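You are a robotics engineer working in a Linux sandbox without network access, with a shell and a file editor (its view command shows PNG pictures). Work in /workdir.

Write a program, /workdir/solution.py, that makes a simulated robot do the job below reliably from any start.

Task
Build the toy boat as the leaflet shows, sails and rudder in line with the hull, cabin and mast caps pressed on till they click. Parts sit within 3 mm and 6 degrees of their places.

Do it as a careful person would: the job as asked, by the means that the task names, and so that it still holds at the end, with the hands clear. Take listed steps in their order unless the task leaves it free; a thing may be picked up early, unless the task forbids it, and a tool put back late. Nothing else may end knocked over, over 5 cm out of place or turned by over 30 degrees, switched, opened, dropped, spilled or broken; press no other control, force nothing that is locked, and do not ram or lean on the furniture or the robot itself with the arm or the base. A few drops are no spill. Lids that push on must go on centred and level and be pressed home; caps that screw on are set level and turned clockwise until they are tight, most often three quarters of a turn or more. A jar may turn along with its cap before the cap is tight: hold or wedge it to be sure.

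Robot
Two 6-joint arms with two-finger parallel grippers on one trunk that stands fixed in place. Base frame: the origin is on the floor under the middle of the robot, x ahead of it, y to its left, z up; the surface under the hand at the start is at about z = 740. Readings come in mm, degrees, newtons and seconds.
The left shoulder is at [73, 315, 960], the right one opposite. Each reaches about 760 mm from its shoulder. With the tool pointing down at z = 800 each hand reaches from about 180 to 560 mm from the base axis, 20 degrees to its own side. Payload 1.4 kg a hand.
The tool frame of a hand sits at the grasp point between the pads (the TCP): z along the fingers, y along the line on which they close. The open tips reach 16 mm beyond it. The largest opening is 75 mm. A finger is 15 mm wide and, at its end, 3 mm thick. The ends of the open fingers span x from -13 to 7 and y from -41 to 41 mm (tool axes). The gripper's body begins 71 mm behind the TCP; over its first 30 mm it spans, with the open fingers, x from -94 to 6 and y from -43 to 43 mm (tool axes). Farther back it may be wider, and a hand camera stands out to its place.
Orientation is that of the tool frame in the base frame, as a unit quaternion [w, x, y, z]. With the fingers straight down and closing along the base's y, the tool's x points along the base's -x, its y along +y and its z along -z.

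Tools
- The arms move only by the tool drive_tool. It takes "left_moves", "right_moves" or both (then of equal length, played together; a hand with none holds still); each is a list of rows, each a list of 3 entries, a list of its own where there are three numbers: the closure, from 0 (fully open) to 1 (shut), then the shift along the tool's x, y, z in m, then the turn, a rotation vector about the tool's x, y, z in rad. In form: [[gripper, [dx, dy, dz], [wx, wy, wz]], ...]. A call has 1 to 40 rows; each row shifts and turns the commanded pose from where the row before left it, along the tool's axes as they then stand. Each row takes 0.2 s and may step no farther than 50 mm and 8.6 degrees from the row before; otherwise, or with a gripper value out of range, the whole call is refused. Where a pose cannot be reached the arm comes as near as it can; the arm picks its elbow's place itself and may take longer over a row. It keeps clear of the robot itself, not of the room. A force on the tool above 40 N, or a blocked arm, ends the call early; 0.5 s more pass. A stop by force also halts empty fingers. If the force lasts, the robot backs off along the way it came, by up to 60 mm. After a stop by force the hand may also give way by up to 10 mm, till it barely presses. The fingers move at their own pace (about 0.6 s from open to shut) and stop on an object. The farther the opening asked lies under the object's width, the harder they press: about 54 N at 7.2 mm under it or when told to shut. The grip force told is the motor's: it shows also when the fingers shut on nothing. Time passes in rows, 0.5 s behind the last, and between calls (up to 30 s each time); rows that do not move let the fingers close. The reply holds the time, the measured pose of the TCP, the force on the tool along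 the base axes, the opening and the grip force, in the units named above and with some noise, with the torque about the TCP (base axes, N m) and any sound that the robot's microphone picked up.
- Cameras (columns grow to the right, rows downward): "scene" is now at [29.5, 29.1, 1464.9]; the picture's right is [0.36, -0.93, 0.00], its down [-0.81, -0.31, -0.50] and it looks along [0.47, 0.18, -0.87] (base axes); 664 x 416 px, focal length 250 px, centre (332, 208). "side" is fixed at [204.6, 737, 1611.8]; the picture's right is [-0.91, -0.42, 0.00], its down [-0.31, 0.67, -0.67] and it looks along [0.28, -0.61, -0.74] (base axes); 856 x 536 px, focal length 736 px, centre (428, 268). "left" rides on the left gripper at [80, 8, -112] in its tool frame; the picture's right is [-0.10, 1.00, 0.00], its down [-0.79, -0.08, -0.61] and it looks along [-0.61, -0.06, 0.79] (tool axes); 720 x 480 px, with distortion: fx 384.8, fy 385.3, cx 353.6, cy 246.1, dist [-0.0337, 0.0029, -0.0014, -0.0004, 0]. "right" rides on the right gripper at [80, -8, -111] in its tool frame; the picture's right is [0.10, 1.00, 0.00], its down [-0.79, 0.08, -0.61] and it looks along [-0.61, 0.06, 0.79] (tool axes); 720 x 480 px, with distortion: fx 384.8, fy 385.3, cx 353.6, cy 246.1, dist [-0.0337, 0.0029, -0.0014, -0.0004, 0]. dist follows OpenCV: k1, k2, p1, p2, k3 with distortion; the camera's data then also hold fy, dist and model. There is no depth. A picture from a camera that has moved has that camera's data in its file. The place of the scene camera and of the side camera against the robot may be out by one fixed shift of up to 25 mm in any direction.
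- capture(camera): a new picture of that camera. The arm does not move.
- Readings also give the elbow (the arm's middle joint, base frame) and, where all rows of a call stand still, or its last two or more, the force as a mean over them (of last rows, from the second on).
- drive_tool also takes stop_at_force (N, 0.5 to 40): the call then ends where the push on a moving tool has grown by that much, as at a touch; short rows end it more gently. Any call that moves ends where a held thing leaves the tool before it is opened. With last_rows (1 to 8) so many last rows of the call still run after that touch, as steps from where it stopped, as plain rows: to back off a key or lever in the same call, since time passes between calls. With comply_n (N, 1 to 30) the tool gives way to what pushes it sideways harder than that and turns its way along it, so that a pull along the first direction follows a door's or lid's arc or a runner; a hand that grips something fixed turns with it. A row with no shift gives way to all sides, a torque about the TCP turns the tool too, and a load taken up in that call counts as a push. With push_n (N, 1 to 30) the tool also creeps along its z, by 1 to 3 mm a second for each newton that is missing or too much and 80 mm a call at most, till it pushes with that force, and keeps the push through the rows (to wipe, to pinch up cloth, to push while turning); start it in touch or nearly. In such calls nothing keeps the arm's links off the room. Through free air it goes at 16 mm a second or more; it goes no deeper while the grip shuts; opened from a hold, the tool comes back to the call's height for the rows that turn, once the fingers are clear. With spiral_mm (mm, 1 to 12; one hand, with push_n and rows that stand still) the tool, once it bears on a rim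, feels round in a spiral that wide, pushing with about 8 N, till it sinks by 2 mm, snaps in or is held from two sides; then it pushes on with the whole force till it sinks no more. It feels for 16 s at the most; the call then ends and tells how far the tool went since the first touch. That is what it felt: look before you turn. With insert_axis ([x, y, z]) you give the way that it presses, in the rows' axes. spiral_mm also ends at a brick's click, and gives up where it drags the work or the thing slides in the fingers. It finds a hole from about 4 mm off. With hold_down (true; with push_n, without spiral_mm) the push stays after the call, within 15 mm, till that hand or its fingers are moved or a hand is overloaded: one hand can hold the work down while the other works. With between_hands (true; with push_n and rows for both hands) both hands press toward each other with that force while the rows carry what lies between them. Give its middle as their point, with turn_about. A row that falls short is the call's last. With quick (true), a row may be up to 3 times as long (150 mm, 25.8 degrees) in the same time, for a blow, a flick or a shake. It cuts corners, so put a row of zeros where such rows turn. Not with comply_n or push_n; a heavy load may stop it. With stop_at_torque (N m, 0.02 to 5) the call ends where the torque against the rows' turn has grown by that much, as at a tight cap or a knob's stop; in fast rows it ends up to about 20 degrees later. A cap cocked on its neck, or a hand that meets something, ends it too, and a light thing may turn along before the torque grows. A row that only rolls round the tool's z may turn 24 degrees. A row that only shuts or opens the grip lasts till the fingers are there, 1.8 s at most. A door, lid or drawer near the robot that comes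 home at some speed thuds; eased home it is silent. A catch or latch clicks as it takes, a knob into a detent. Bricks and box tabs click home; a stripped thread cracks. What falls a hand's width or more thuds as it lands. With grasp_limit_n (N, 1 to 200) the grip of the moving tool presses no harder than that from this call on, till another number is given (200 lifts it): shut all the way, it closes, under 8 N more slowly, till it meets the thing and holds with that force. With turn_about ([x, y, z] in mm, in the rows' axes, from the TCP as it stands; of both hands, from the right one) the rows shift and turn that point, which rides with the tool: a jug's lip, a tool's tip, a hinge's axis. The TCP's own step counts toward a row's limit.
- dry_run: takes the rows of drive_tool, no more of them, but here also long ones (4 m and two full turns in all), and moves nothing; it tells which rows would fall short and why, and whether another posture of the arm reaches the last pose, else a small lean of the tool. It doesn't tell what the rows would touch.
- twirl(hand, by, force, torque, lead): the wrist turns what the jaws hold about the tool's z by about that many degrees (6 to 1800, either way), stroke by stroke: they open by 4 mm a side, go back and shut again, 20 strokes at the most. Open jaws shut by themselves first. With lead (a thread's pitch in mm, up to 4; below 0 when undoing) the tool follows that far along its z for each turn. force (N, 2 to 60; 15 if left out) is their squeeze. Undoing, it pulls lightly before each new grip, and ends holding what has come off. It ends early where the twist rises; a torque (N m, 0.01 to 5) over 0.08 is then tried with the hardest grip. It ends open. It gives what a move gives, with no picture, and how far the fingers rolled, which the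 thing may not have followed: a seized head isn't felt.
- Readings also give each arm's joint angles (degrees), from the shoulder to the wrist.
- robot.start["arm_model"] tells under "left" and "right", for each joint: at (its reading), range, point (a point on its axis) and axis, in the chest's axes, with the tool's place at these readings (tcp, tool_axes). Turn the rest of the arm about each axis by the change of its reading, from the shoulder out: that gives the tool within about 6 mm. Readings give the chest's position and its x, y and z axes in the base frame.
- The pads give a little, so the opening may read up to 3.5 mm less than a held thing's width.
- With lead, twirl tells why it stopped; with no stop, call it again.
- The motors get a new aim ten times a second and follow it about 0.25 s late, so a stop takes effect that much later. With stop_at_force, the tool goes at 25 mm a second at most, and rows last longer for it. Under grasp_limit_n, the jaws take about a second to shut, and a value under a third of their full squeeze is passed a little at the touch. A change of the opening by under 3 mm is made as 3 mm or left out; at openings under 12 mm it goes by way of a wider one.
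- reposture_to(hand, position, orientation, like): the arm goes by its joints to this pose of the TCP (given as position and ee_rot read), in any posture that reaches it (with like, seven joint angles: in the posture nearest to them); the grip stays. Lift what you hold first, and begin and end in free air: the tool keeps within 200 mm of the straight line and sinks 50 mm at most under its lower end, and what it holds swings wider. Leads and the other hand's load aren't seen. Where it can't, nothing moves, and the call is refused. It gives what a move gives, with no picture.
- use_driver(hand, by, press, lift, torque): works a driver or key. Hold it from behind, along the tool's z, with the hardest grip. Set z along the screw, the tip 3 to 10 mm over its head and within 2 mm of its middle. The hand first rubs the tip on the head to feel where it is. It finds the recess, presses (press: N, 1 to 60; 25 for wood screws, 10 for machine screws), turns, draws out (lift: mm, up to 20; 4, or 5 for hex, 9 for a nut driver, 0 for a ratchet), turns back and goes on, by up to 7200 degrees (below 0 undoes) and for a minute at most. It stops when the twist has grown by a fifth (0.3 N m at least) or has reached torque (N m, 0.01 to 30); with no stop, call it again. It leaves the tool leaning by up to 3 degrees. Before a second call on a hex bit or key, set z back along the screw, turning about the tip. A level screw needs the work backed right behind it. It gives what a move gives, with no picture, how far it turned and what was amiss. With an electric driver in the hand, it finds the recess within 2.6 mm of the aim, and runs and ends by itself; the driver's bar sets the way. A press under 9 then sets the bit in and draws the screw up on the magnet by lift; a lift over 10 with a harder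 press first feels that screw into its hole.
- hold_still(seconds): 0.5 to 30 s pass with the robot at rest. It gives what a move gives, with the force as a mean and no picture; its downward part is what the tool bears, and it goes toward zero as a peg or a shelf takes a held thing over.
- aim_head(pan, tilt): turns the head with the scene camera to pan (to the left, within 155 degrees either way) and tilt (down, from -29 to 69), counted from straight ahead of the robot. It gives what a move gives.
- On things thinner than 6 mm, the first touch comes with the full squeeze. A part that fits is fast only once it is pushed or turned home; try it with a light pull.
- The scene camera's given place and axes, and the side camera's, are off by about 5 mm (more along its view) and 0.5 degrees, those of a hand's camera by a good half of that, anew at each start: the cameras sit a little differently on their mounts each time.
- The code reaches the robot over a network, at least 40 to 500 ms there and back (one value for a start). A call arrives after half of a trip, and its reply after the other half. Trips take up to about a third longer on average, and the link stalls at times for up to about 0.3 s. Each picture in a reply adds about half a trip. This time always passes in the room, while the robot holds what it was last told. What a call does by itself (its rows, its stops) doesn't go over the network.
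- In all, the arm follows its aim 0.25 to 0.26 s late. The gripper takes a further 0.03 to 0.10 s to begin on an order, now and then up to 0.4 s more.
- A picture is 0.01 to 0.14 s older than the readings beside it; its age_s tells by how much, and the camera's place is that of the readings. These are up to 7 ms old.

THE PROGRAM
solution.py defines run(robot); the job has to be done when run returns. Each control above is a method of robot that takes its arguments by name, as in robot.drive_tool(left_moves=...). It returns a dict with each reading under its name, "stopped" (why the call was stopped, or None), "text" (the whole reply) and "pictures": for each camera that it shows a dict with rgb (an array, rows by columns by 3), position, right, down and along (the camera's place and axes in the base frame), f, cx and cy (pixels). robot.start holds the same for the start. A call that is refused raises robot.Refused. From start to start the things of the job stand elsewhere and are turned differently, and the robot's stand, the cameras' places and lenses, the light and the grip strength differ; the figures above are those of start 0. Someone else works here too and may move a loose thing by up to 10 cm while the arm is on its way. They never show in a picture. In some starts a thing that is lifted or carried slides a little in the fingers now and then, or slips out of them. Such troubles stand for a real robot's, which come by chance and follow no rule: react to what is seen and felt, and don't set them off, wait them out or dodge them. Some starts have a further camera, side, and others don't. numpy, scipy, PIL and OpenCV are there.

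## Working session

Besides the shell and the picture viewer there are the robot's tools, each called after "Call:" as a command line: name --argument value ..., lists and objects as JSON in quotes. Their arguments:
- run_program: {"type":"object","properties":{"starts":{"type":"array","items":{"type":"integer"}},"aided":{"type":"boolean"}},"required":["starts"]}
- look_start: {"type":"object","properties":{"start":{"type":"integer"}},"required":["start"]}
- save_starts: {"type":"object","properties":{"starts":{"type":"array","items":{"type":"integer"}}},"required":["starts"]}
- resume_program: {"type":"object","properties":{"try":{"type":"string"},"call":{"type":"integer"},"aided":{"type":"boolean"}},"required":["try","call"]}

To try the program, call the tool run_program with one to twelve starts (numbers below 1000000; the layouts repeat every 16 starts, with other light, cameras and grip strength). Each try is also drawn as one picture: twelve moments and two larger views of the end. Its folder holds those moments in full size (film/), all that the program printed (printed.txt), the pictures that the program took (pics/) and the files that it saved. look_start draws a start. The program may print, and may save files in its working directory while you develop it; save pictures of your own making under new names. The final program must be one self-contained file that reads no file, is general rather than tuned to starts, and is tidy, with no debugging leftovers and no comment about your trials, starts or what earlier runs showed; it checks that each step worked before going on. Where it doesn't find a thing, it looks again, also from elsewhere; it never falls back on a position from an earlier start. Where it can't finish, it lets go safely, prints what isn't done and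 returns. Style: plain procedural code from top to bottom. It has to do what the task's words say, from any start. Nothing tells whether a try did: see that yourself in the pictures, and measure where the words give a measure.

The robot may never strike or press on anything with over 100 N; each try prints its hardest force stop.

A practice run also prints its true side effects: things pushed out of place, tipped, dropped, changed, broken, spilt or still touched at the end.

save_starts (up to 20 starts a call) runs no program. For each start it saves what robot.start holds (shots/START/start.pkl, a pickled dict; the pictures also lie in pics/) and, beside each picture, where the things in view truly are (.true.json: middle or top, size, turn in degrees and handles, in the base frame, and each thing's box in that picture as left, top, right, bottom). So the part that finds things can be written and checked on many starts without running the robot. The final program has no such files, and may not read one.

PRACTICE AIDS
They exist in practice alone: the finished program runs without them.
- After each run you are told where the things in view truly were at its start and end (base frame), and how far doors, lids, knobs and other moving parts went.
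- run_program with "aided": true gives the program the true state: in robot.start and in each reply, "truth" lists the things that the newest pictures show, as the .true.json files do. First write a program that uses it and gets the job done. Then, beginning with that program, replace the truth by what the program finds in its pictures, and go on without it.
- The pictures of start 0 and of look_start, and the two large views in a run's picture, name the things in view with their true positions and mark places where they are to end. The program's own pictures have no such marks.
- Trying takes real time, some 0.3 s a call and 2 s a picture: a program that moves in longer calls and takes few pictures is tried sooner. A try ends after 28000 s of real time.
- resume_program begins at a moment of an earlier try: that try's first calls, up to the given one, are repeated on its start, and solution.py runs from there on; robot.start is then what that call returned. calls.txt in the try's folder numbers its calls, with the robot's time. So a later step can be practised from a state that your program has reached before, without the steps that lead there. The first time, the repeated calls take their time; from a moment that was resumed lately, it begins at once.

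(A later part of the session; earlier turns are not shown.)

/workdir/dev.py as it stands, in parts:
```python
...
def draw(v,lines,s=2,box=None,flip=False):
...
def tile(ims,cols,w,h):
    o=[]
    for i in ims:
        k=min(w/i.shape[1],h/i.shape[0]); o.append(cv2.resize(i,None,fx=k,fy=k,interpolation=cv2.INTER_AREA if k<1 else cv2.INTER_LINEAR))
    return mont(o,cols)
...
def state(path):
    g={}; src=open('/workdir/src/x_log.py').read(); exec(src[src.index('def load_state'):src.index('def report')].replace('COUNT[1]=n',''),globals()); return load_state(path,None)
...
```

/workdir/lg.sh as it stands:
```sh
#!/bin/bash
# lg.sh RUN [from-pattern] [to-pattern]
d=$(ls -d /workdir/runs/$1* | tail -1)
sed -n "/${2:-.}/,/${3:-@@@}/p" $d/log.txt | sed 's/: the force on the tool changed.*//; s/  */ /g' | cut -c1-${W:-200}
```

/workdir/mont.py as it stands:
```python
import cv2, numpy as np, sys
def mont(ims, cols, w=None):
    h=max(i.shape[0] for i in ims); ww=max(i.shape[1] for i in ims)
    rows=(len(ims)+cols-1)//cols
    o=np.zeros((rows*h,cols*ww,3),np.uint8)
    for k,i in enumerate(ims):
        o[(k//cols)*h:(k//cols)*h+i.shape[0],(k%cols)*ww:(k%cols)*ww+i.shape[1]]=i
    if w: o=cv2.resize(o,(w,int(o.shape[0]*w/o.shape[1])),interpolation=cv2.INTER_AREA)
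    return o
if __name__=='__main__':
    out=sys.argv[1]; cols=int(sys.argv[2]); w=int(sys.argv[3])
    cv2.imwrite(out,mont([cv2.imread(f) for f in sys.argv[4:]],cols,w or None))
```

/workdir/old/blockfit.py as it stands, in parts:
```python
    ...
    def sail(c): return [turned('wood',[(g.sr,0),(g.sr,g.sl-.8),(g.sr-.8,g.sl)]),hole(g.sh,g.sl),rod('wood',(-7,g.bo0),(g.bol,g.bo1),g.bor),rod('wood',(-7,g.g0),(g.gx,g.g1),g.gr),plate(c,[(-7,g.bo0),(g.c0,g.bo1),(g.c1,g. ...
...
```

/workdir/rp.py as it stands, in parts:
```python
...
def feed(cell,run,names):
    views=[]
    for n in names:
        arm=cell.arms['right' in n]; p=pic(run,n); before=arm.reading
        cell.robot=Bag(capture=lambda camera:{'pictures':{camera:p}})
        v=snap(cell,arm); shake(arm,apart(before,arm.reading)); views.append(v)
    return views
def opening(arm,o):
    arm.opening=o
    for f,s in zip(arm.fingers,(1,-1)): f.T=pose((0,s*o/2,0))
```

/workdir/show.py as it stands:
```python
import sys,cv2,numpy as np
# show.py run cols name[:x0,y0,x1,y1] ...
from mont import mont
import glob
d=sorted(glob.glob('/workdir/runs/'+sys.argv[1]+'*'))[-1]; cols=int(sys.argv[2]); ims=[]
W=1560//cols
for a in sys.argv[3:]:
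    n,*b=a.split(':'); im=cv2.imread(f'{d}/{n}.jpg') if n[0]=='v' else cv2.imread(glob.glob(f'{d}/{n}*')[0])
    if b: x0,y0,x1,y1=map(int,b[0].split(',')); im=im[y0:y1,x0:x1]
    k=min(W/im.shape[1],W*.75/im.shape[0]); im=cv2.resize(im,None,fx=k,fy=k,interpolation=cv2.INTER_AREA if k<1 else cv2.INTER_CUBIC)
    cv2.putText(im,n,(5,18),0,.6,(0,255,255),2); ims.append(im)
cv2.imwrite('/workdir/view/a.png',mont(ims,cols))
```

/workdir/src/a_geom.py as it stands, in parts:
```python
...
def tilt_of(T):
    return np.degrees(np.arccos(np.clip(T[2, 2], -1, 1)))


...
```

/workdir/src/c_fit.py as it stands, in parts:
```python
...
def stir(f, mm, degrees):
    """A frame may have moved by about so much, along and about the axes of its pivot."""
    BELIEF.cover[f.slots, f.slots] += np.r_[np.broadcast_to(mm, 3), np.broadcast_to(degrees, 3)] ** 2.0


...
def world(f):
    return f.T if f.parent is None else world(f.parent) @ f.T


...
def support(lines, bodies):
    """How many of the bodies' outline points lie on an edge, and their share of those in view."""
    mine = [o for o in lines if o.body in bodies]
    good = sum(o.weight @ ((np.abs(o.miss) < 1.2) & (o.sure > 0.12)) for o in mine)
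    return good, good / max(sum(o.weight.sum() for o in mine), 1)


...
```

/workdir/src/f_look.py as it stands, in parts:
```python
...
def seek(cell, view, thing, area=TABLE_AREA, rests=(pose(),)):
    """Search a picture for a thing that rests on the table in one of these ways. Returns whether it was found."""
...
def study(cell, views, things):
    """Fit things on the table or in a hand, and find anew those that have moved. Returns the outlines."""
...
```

View /workdir/view/a.png

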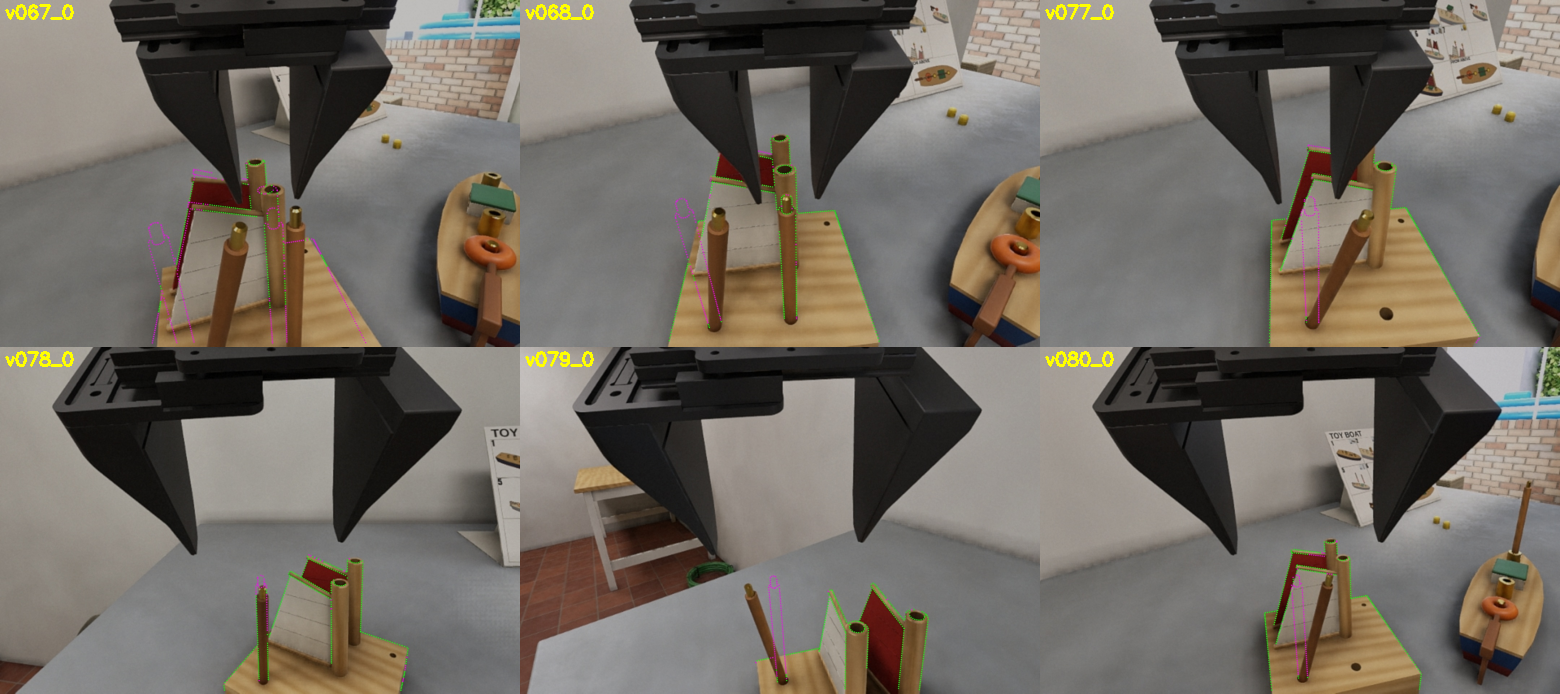

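```bash
cd /workdir && python show.py 026_start28 2 v132_0 v125_0; grep -n truth runs/026_start22/log.txt runs/026_start25/log.txt | cut -c1-150; cat dev.py rp.py t_cap.py | head -120
```

```text
runs/026_start22/log.txt:1:[1 2]   truth mast [370. 317. 827.] -124.0 0
runs/026_start22/log.txt:2:[1 2]   truth mast cap [ 587. -248.  750.] -75.0 0
runs/026_start22/log.txt:140:[175 309]   truth mast [359. 360. 843.] -122.0 14
runs/026_start22/log.txt:141:[175 309]   truth white sail [409. 328. 831.] -113.0 1
runs/026_start22/log.txt:142:[175 309]   truth mast [349. 314. 827.] -114.0 0
runs/026_start22/log.txt:143:[175 309]   truth red sail [448. 310. 831.] -104.0 1
runs/026_start22/log.txt:144:[175 309]   truth rigging block [398. 308. 777.] -114.0 0
runs/026_start25/log.txt:1:[1 2]   truth mast [351. 289. 827.] -123.0 0
runs/026_start25/log.txt:2:[1 2]   truth mast cap [315.  50. 750.] 161.0 0
runs/026_start25/log.txt:84:[113 179]   truth ballast weight [320. -27. 778.] 172.0 0
runs/026_start25/log.txt:111:[145 222]   truth mast [360. 341. 827.] -126.0 4
runs/026_start25/log.txt:112:[145 222]   truth white sail [391. 301. 831.] -109.0 1
runs/026_start25/log.txt:113:[145 222]   truth mast [333. 285. 827.] -111.0 0
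runs/026_start25/log.txt:114:[145 222]   truth red sail [434. 282. 831.] -106.0 1
runs/026_start25/log.txt:115:[145 222]   truth rigging block [382. 280. 777.] -113.0 0
runs/026_start25/log.txt:202:[268 427]   truth life ring [294.  72. 787.] -23.0 0
import sys,pickle,glob,json,time
for f in sorted(glob.glob('/workdir/src/[a-h]_*.py')): exec(compile(open(f).read(),f,'exec'))
from mont import mont
np.set_printoptions(precision=2,suppress=True,linewidth=170)
def draw(v,lines,s=2,box=None,flip=False):
    im=cv2.resize(np.clip(v.rgb[:,:,::-1]*125,0,255).astype(np.uint8),None,fx=s,fy=s,interpolation=cv2.INTER_CUBIC); allp=[]
    for o in lines:
        if o.view is not v: continue
        px=project(v,apply(world(o.body),o.point)); allp.append(px)
        for k,q in enumerate(px):
            good=hasattr(o,'miss') and abs(o.miss[k])<1.2 and o.sure[k]>.12
            cv2.circle(im,tuple(np.round(((q+.5)*s-.5)*16).astype(int)),16,(0,255,0) if good else (255,0,255),-1,cv2.LINE_AA,4)
    if box is None and allp:
        a=np.vstack(allp); box=np.r_[np.maximum(a.min(0)-15,0),a.max(0)+15].astype(int)
    if box is not None: im=im[int(box[1]*s):int(box[3]*s),int(box[0]*s):int(box[2]*s)]
    return im[::-1,::-1].copy() if flip else im
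def tile(ims,cols,w,h):
    o=[]
    for i in ims:
        k=min(w/i.shape[1],h/i.shape[0]); o.append(cv2.resize(i,None,fx=k,fy=k,interpolation=cv2.INTER_AREA if k<1 else cv2.INTER_LINEAR))
    return mont(o,cols)
NAMES={'boat hull':'hull','rigging block':'rigging block','ballast weight':'ballast','life ring':'life ring','boat cabin':'cabin','mast cap':'mast cap'}
def things(s):
    seen={}
    for f in glob.glob(f'/workdir/shots/{s}/pics/*.true.json'):
        for t in json.load(open(f))['things']: seen[(t['name'],tuple(t['centre']))]=t
    return list(seen.values())
def fresh(): BELIEF.frames=[]; BELIEF.cover=np.zeros((0,0))
def shot(s):
    fresh(); d=pickle.load(open(f'/workdir/shots/{s}/start.pkl','rb'))
    return make_cell(Bag(start=d,capture=lambda camera:d))
def true_cell(s):
    cell=shot(s); todo=list(cell.things)
    for t in things(s):
        m=[x for x in todo if x.name==NAMES.get(t['name'])]
        if m: on_table(m[0],placed(*t['centre'][:2],740,t['yaw']),1,1); todo.remove(m[0])
    for t in cell.things: t.known=True
    return cell
def note(*a): pass
def state(path):
    g={}; src=open('/workdir/src/x_log.py').read(); exec(src[src.index('def load_state'):src.index('def report')].replace('COUNT[1]=n',''),globals()); return load_state(path,None)
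def handview(cell,arm,im):
    return Bag(rgb=np.zeros((480,720,3)),fx=384.8,fy=385.3,cx=353.6,cy=246.1,dist=np.array([-0.0337,0.0029,-0.0014,-0.0004,0]),eye=arm.eye)
def wire(im,v,body,col=(0,255,255),shape=None):
    for s in shape or body.shape:
        px=project(v,apply(world(body),s.v)); px=np.array([1439,959])-((px+.5)*2-.5)
        for a,b in s.edges[:,:2]: cv2.line(im,tuple(px[a].astype(int)),tuple(px[b].astype(int)),col,1,cv2.LINE_AA)
from dev import *
from PIL import Image
def pic(run,name):
    f=glob.glob(f'/workdir/runs/{run}*/pics/{name}.json')[0]; d=json.load(open(f)); d['rgb']=np.array(Image.open(f[:-5]+'.png').convert('RGB')); return d
def feed(cell,run,names):
    views=[]
    for n in names:
        arm=cell.arms['right' in n]; p=pic(run,n); before=arm.reading
        cell.robot=Bag(capture=lambda camera:{'pictures':{camera:p}})
        v=snap(cell,arm); shake(arm,apart(before,arm.reading)); views.append(v)
    return views
def opening(arm,o):
    arm.opening=o
    for f,s in zip(arm.fingers,(1,-1)): f.T=pose((0,s*o/2,0))
from rp import *
import rp,dev
def go(bias,tie,show=None):
    dev.EDGE_BIAS=bias
    cell=state('/workdir/runs/019_start11/state_0355_sail.pkl'); L,R=cell.arms; cap=min(cell.caps,key=lambda c:c.T[0,3] if 0 else 0); st=cell.steps[8]; cap=st.part
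    if tie:
        for m,s in zip(cell.masts,cell.sails):
            y=yaw_of(inv(world(m))@world(s)); stir(m,.1,(1,1,0)); s.parent=m; s.T=placed(0,0,26,y)@twist((0,0,0,0,-.6,0)); loosen(s,(.4,.4,.4),(.3,.3,3))
    opening(R,36)
    for n,mm in (('400_right',4),('402_right',1)):
        v=feed(cell,'019',[n]); stir(cap,(mm,mm,0),0); study(cell,v,[cap])
    v=feed(cell,'019',['407_right']); opening(R,16.7)
    cap.parent,cap.T=R.tool,inv(aimed((0,0,11),0,28)@NIP); loosen(cap,(1.5,.7,1.5),(1.5,2,3),inv(cap.T)@inv(NIP)); R.held=cap; R.way=cap.holds[0]
    def lal(v,things,mm):
        stir(cap,mm*np.array([1,.1,1]),mm*np.array([.2,1.4,.2])); return study(cell,v,[cap]+things)
    lal(v,[],3); print('in hand',apply(NIP@cap.T,(0,0,11)))
    ims=[]
    for i,(a,b) in enumerate([(411,412),(415,416),(419,420),(423,424),(426,427),(430,431),(434,435),(437,438),(440,441)]):
        v=feed(cell,'019',[f'{a}_right',f'{b}_left'])
        if i==0: stir(cell.hull,(3,3,0),(0,0,1.5))
        else: stir(st.mast,.1,(.35,.35,0)); stir(cell.hull,(.4,.4,0),(0,0,.2))
        lines=lal(v,[cell.hull],3 if i==0 else .3); off=misfit(cap,entrance(st,st.seat))
        print(31+i,'hand',apply(NIP@cap.T,(0,0,11)),'off',off.aside,round(off.height-st.mouth,1),'doubt',doubt(cap,st.mast)[:3],'lean',entrance(st,st.seat).T[:2,3],
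          ['%d/%.2f'%support([o for o in lines if o.view is w],[b]) for w in v for b in (cap,st.mast,cell.sails[0])])
        c=project(v[1],world(cap)[None,:3,3])[0]
        ims.append(draw(v[1],lines,4,(c[0]-40,c[1]-30,c[0]+40,c[1]+50) if 0 else (max(c[0]-40,0),max(c[1]-55,0),c[0]+40,c[1]+25),True))
    if show: cv2.imwrite('/workdir/view/a.png',tile(ims,5,312,312))
if __name__=='__main__':
    go(1e-3,False); go(.7,False); go(.7,True,True)
```

View /workdir/view/a.png

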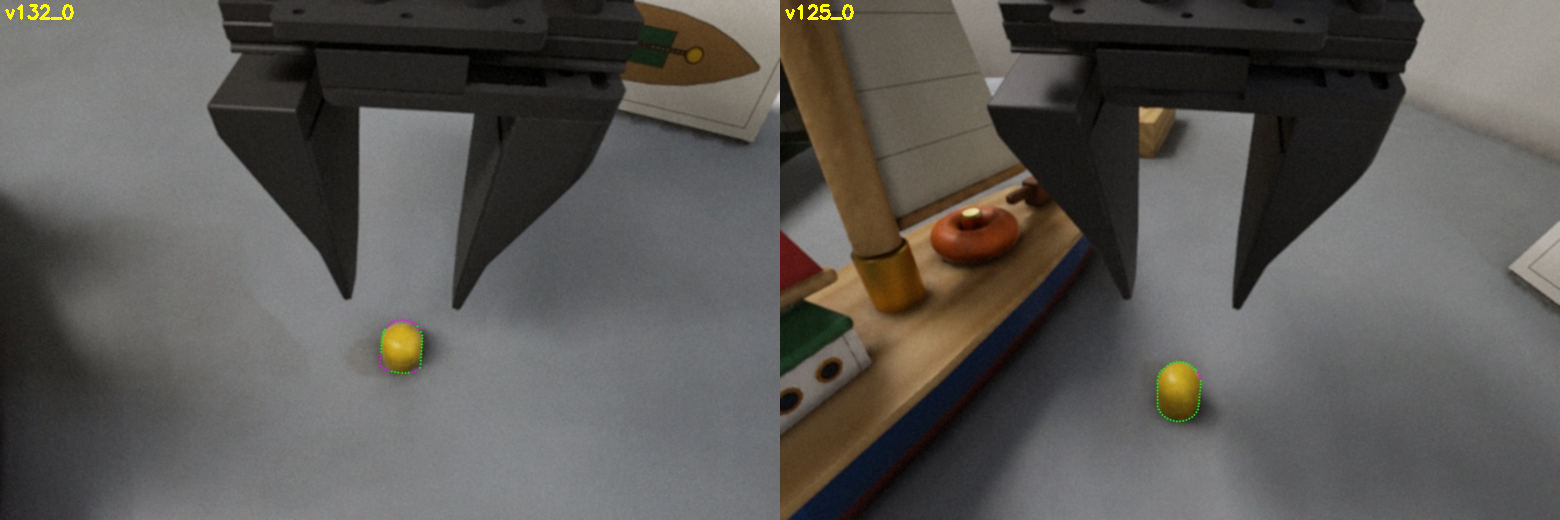

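```bash
cd /workdir && export OPENBLAS_NUM_THREADS=1 && ls runs/026_start28/pics | tail -4 && cat > t_a.py <<'E'
from rp import *
import dev
cell=state('/workdir/runs/026_start28/state_0464_cap.pkl'); L,R=cell.arms
cap=cell.caps[1]; opening(R,36)
v=feed(cell,'026_start28',['467_right'])[0]
ims=[]
def note(kind,*a):
    if kind=='seek':
        t,score,good,share,v,lines=a; print('%.2f %d %.2f'%(score,good,share),t.T[:3,3],round(tilt_of(t.T))); ims.append(draw(v,lines,6,flip=True))
dev.note=note
print(cap.T)
dev.seek(cell,v,cap,cap.T[:2,3]+[[-130],[130]],cap.rests)
cv2.imwrite('view/a.png',tile(ims,5,300,300))
E
python t_a.py
```

```text
511_left.json
511_left.png
514_right.json
514_right.pngTraceback (most recent call last):
  File "/workdir/t_a.py", line 5, in <module>
    v=feed(cell,'026_start28',['467_right'])[0]
      ~~~~^^^^^^^^^^^^^^^^^^^^^^^^^^^^^^^^^^
  File "/workdir/rp.py", line 8, in feed
    arm=cell.arms['right' in n]; p=pic(run,n); before=arm.reading
                                   ~~~^^^^^^^
  File "/workdir/rp.py", line 4, in pic
    f=glob.glob(f'/workdir/runs/{run}*/pics/{name}.json')[0]; d=json.load(open(f)); d['rgb']=np.array(Image.open(f[:-5]+'.png').convert('RGB')); return d
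      ~~~~~~~~~~~~~~~~~~~~~~~~~~~~~~~~~~~~~~~~~~~~~~~~~~~^^^
IndexError: list index out of range
```

```bash
cd /workdir && export OPENBLAS_NUM_THREADS=1 && tail -8 runs/026_start28/calls.txt | cut -c1-150; sed -i "s/467_right/514_right/" t_a.py && python t_a.py
```

```text
461 672.0 s drive_tool
462 673.2 s drive_tool
463 673.3 s capture
464 673.5 s capture
465 680.0 s drive_tool
466 682.9 s drive_tool
467 683.0 s capture
468 689.0 s drive_tool
[[  -0.     -0.27    0.96  435.44]
 [  -0.      0.96    0.27 -172.12]
 [  -1.     -0.     -0.    749.02]
 [   0.      0.      0.      1.  ]]
0.69 15 0.33 [ 443.33 -171.61  740.  ] 0
0.77 21 0.46 [ 447.99 -178.16  749.02] 90
0.76 20 0.41 [ 443.61 -163.4   749.05] 90
0.76 15 0.30 [ 447.67 -165.42  749.02] 90
0.75 24 0.49 [ 438.38 -161.36  749.09] 90
0.65 38 0.81 [ 441.01 -172.23  759.84] 180
```

View /workdir/view/a.png

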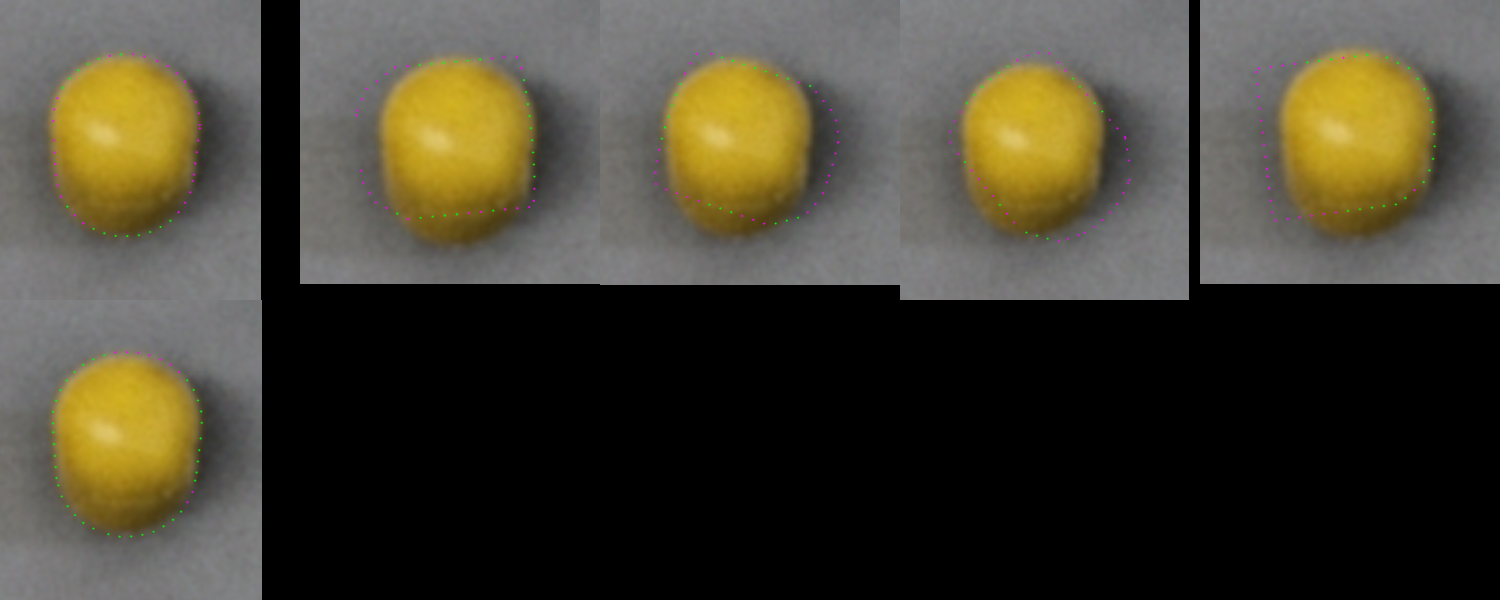

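```bash
cd /workdir && export OPENBLAS_NUM_THREADS=1 && cat > t_b.py <<'E'
from rp import *
import dev,re,os
def pics(run):
    fs=sorted(glob.glob(f'/workdir/runs/{run}/pics/*.png')); return [os.path.basename(f)[:-4] for f in fs]
def caps_calls(run):
    return [int(l.split()[0]) for l in open(f'/workdir/runs/{run}/calls.txt') if 'capture' in l]
for run in ('026_start28','026_start30','026_start24','026_start25'):
    ps=pics(run); cs=caps_calls(run); m=dict(zip(cs,ps[len(ps)-len(cs):]))
    st=sorted(glob.glob(f'/workdir/runs/{run}/state_*sail.pkl'))[-1]; n=int(st.split('_')[-2])
    cell=state(st); cap=cell.caps[0]
    for c in [c for c in cs if c>n][:3]:
        arm=cell.arms['right' in m[c]]; opening(arm,36)
        v=feed(cell,run,[m[c]])[0]
        stir(cap,(3,3,0),0)
        try: lines=study(cell,[v],[cap])
        except Trouble as t: print(t); continue
        for o in lines:
            d=np.linalg.norm(world(cap)[:3,3]-world(v.eye)[:3,3]); k=o.sure>.12
            side=np.abs(o.normal[:,0])>.8
            print(run,c,'dist %.0f'%d,'%d/%.2f'%support(lines,[cap]),'median miss %.2f sides %.2f up %.2f dn %.2f'%(np.median(o.miss[k]),np.median(o.miss[k&side]),np.median(o.miss[k&(o.normal[:,1]>.8)]),np.median(o.miss[k&(o.normal[:,1]<-.8)])), 'sure share %.2f'%k.mean())
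E
python t_b.py 2>&1 | grep -v Warn
```

```text
026_start28 429 dist 193 49/0.94 median miss 0.50 sides 0.40 up 0.44 dn 0.75 sure share 0.98
026_start28 431 dist 172 40/0.70 median miss 0.90 sides 0.75 up 1.31 dn 0.83 sure share 0.96
the mast cap is not where it was
the mast cap has been moved
026_start30 403 dist 173 60/1.00 median miss 0.04 sides -0.05 up 0.08 dn -0.06 sure share 1.00
026_start30 406 dist 157 54/0.86 median miss 0.15 sides -0.08 up 1.74 dn 0.10 sure share 1.00
026_start24 446 dist 192 50/0.94 median miss 0.33 sides 0.43 up 0.27 dn 0.32 sure share 1.00
026_start24 448 dist 171 54/0.93 median miss 0.71 sides 0.58 up 0.85 dn 0.87 sure share 1.00
the mast cap is not where it was
026_start25 363 dist 186 54/0.98 median miss 0.12 sides 0.04 up 0.31 dn 0.23 sure share 1.00
026_start25 366 dist 166 57/0.97 median miss 0.11 sides 0.04 up 0.18 dn 0.23 sure share 1.00
the mast cap is not where it was
```

```bash
cd /workdir && ./lg.sh 026_start30 'plan mast cap' | grep -v 'look v\|seek' | sed -n 1,60p | cut -c1-130; python show.py 026_start30 4 v121_0:560,440,900,760 v121_1 v124_0:560,440,900,760 v127_0:560,440,900,760 v131_0:560,440,900,760 v135_0:560,440,900,760 v136_0:560,440,900,760 v137_0:560,440,900,760
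```

```text
[398 721] plan mast cap right 1.1 [ 0. -28. 0.] 30.2 [ 0. 0. 12.5]
[400 728] truth mast cap [ 526. -324. 750.] -15.0 0
[401 729] TROUBLE the mast cap has been moved
[401 729] == state trouble
[401 730] plan mast cap right 1.0 [ 0. -28. 0.] 30.2 [ 0. 0. 12.5]
[408 735] at grip mast cap [-0. 0.3 0.1 -0.2 0.1 -0.2]
[409 736] gripped 16.6 18
[412 740] in hand [-0.9 0.1 1.4] 27.5 0.4
[416 753] in hand [ 0.9 -0.1 -1.9] 26.5 0.2
[416 753] off [-5.5 -1.9] 24.4 0.7 0.0 False [0.7 0.4 0.5]
[420 760] off [-1. -3.9] 6.1 0.9 0.0 False [0.6 0.3 0.4]
[424 766] off [-0.3 -1.2] 4.1 0.5 0.0 False [0.5 0.3 0.4]
[428 770] off [0.8 1.1] 4.9 0.4 0.0 False [0.5 0.3 0.4]
[432 775] off [0.1 1.4] 3.6 0.3 0.0 False [0.5 0.3 0.4]
[436 780] off [-0.4 1. ] 3.6 0.3 0.0 False [0.5 0.3 0.4]
[437 784] truth mast [295. -58. 855.] 130.0 5
[439 786] off [1.2 1.4] -0.5 1.9 0.0 True [0.6 0.3 0.4]
[443 793] off [2.7 0.5] 2.8 0.3 0.0 False [0.5 0.3 0.4]
[447 799] off [1.6 0. ] 4.5 0.3 0.0 False [0.5 0.3 0.4]
[451 805] off [-0.4 0.9] 4.5 0.4 0.0 False [0.5 0.3 0.4]
[455 810] off [-0.5 1.1] 4.0 0.1 0.0 False [0.5 0.3 0.4]
[459 816] off [-0.9 0.7] 4.0 0.1 0.0 False [0.5 0.3 0.4]
[462 821] off [-0.2 1.1] -0.3 2.0 0.0 True [0.6 0.3 0.4]
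[466 828] off [1.9 0.6] 2.3 0.4 0.0 False [0.5 0.3 0.4]
[470 834] off [ 1.4 -0. ] 4.8 0.3 0.0 False [0.5 0.3 0.4]
[474 841] off [0.6 0.1] 3.8 0.3 0.0 False [0.5 0.3 0.4]
[477 847] off [0.3 0.2] -3.6 0.4 0.0 False [0.5 0.3 0.4]
[481 855] off [-0. -0.3] -8.8 1.5 0.0 False [0.5 0.3 0.4]
[482 858] pressed [-0. 0.1 0.1 0.7 -0.1 -0. ] [ 0.2 -1.1 -0.1] [0. 0.3 0. ] 0.7 [ 0.1 -0.3 7.5] None
[483 860] pressed [ 0.1 0.2 0.3 1.2 -0.1 0.1] [-0.2 -0.5 -1. ] [-0.1 0. -0.1] -0.2 [1.2 1.2 9.9] None
[484 862] pressed [ 0.2 0.4 0.3 1.9 -0.1 0.2] [-0.1 0.2 -1.1] [-0.1 0. -0.2] -0.4 [-0.4 -1.1 9.1] None
[485 864] pressed [ 0.1 0.4 0.6 2.5 -0.1 0.3] [-1. -0.6 -1.7] [ 0. 0.2 -0.2] -0.9 [ 0.9 1.2 12.3] None
[486 865] says heard: snap
[486 865] pressed [ 0.1 0.6 0.6 3. -0.2 0.4] [-1.5 -1.4 -2.8] [ 0.3 0.4 -0.3] -2.1 [ 0.6 -0.1 15.5] None
[487 867] pressed [ 0.1 0.4 0.4 1.8 -0.1 0.2] [-0. -1.9 -2.1] [ 0.3 0.3 -0. ] -1.3 [ 0.2 -0.9 10.5] None
[488 869] pressed [ 0. 0.2 0.2 1.1 -0.1 0.1] [ 0.2 -1.4 -1.7] [ 0.1 0.4 -0. ] -0.9 [-0.9 -1. 7.4] None
[489 871] pressed [ 0. 0.1 0.1 0.7 -0. 0.1] [-0.3 -1. -1.7] [ 0.2 0.4 -0.1] -1.0 [-1.5 -1.3 4.9] None
[490 873] pressed [ 0. 0.1 0.1 0.4 -0. 0. ] [ 0.5 -1.4 -1.7] [ 0.2 0.2 -0. ] -1.0 [ 0.4 -0.2 7.3] None
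[491 875] pressed [ 0. 0. 0. 0.2 -0. 0. ] [ 0.2 -1. -1.7] [ 0.3 0.3 -0.2] -1.0 [-1.2 -2.7 4.8] None
[492 877] pressed [ 0. 0. 0. 0.1 -0. 0. ] [ 0.1 -1.4 -1.6] [ 0.3 0.6 -0.2] -0.8 [-1. -1.3 3.7] None
[493 879] pressed [ 0. 0. 0. 0.1 -0. 0. ] [ 0.1 -1.4 -1.6] [ 0.3 0.6 -0.2] -0.8 [-0.8 -1.7 2.7] None
[497 884] seen on mast cap mast 73.0 0.94
[497 884] result mast cap [-5. -1.3] 0.3 1.8 0.0 True
[497 884] == state cap
[497 884] TROUBLE the mast cap is out of reach
[497 884] == state trouble
[497 884] TROUBLE the mast cap is out of reach
[497 884] == state trouble
[497 884] TROUBLE the mast cap is out of reach
[497 884] == state trouble
[497 884] TROUBLE the mast cap is out of reach
[497 884] == state trouble
[497 884] TROUBLE the mast cap is out of reach
[497 884] == state trouble
[497 884] TROUBLE the mast cap is out of reach
[497 884] == state trouble
[497 884] TROUBLE the mast cap is out of reach
[497 884] == state trouble
[497 884] FAILED cap the mast cap is out of reach
[499 891] hull True [329.6 0.6 739.9] -120.0 0.1 [2.7 2.7 0.2 0.1 0.1 0.4]
```

View /workdir/view/a.png

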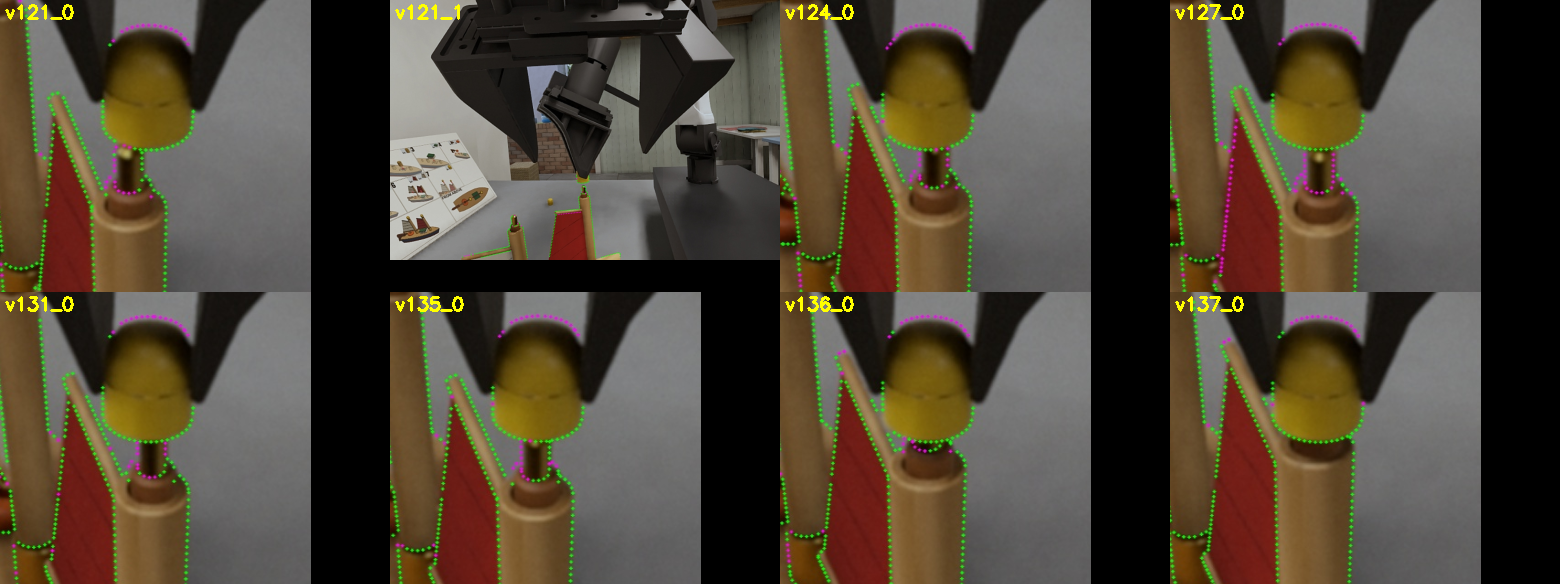

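```bash
cd /workdir && cat > st.py <<'E'
import sys,glob,re
for d in sorted(sum([glob.glob(f'/workdir/runs/{a}*') for a in sys.argv[1:]],[])):
    out=[];n=s=0; tr=[]
    try: L=open(d+'/log.txt').read().split('\n')
    except FileNotFoundError: continue
    for l in L:
        if '] off ' in l: n+=1; s+=' True ' in l
        if '] adjust ' in l: out.append('adj')
        if 'TROUBLE' in l: tr.append(l.split()[0][1:]+' '+l.split('TROUBLE ')[1].replace('the ',''))
        if '== state' in l and 'trouble' not in l:
            if n: out.append(f'{l.split()[-1]} {n}/{s}')
            n=s=0
    last=[l for l in L if l.startswith('[')][-1].split()
    print(d.split('/')[-1],last[0][1:],last[1][:-1]+'s','|',' '.join(out)); 
    if tr: print('     ',' ; '.join(tr)[:400])
E
python st.py 022 026; cat src/x_probe3.py
```

```text
022_start19 540 847s | ballast 5/2 cabin 13/3 adj rudder 7/1 ring 6/1 mast 8/2 mast 5/1 adj sail 11/1 adj sail 9/0 cap 4/0 cap 4/0
      274 left arm has no free way ; 492 mast cap has been moved
022_start21 1240 1585s | ballast 5/0 cabin 7/1 adj rudder 5/1 ring 6/1 mast 5/1 mast 4/1 sail 178/153 sail 23/6 cap 5/0 cap 5/1
      454 red sail does not go in ; 643 red sail does not go in ; 831 red sail does not go in
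022_start26 503 754s | ballast 8/1 cabin 7/0 adj rudder 7/1 ring 6/1 mast 6/1 mast 5/1 sail 9/1 sail 8/1 cap 6/0 cap 8/0
      25 hull slipped from fingers
026_start22 284 527s | ballast 6/0 cabin 7/1 rudder 5/1 ring 5/0 mast 5/0
      238 rigging block is not where it was ; 275 mast is not where it was ; 283 mast is out of reach ; 283 mast is out of reach ; 283 mast is out of reach ; 283 mast is out of reach ; 283 mast is out of reach ; 283 mast is out of reach
026_start24 532 1061s | ballast 6/0 cabin 4/0 rudder 7/0 ring 6/0 mast 5/0 mast 5/0 adj adj adj sail 8/0 adj sail 10/0 cap 4/0 cap 4/0
      230 left arm has no free way
026_start25 450 760s | ballast 4/0 cabin 6/1 rudder 6/0 ring 5/0 mast 6/0 mast 4/0 sail 8/0 sail 7/0 cap 4/0 cap 4/0
      207 rigging block is not where it was
026_start28 468 774s | ballast 6/0 cabin 7/1 rudder 6/0 ring 6/0 mast 7/0 mast 4/0 adj adj sail 11/0 adj sail 7/0 cap 3/0
      467 mast cap has been moved ; 467 mast cap is out of reach ; 467 mast cap is out of reach ; 467 mast cap is out of reach ; 467 mast cap is out of reach ; 467 mast cap is out of reach ; 467 mast cap is out of reach
026_start30 499 891s | ballast 5/0 cabin 6/1 rudder 4/0 ring 5/0 mast 6/0 mast 5/0 adj sail 9/0 adj sail 8/0 cap 18/2
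      401 mast cap has been moved ; 497 mast cap is out of reach ; 497 mast cap is out of reach ; 497 mast cap is out of reach ; 497 mast cap is out of reach ; 497 mast cap is out of reach ; 497 mast cap is out of reach ; 497 mast cap is out of reach
def run(robot):
    robot=Spy(robot); cell=load_state(RESUME,robot); res=[]
    for arm in cell.arms:
        drive(cell,{arm:still(arm,3)}); camera=camera_pose(robot.capture(camera=arm.name)['pictures'][arm.name])
        arm.mount=pose((80,arm.side*7.9,-111.5),(inv(arm.reading)@camera)[:3,:3]); arm.skew=pose((arm.reading@arm.mount-camera)[:3,3])
    H=cell.hull
    def measure(arm,goal):
        view=snap(cell,arm); stir(arm.tool,1,.2); fit([(view,[H],in_sight(cell,view))],(10,6,3,2))
        return (world(arm.tool)-world(H)@goal)[:3,3]
    def swoop(arm,goal,wig,extra=0):
        hs=np.r_[12,9,6,4,2,0,-np.arange(2,extra+1,2)]; q=joints_for(arm,raised(world(H)@goal,hs))
        w=np.array([.7,0,.6*np.sign(q[0,2]-q[-1,2]),0,.9,1.])*wig
        q[0]+=w; q[1]+=w*.6; q[2]+=w*.2
        follow(cell,arm,np.linspace(joints_for(arm,world(arm.tool)),q[0],3)); follow(cell,arm,q,stop_at_force=8)
    for arm in cell.arms:
        travel(cell,other(cell,arm),PARKED); arm.closure=0
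        for x,z,pitch in ((20,62,28),(-100,45,10)):
            p=apply(world(H),(x,0,DECK+z)); goal=inv(world(H))@aimed(p,bearing(arm,p),pitch)
            for mode in 'ABC':
                travel(cell,arm,joints_for(arm,raised(world(H)@goal,30)@twist((6,-5,0,0,0,0)))); measure(arm,goal); out=[]
                for k in range(6):
                    if mode=='A': slide(cell,arm,world(H)@goal)
                    else: swoop(arm,goal,mode=='C')
                    e=measure(arm,goal); out.append(np.hypot(*e[:2]))
                low=raised(goal,-6)
                if mode=='A': slide(cell,arm,world(H)@low,pace=2,stop_at_force=8)
                else: swoop(arm,goal,mode=='C',6)
                e=measure(arm,low)
                P('RES',arm.name,x,mode,np.array(out),'through',e,arm.q.round())
```

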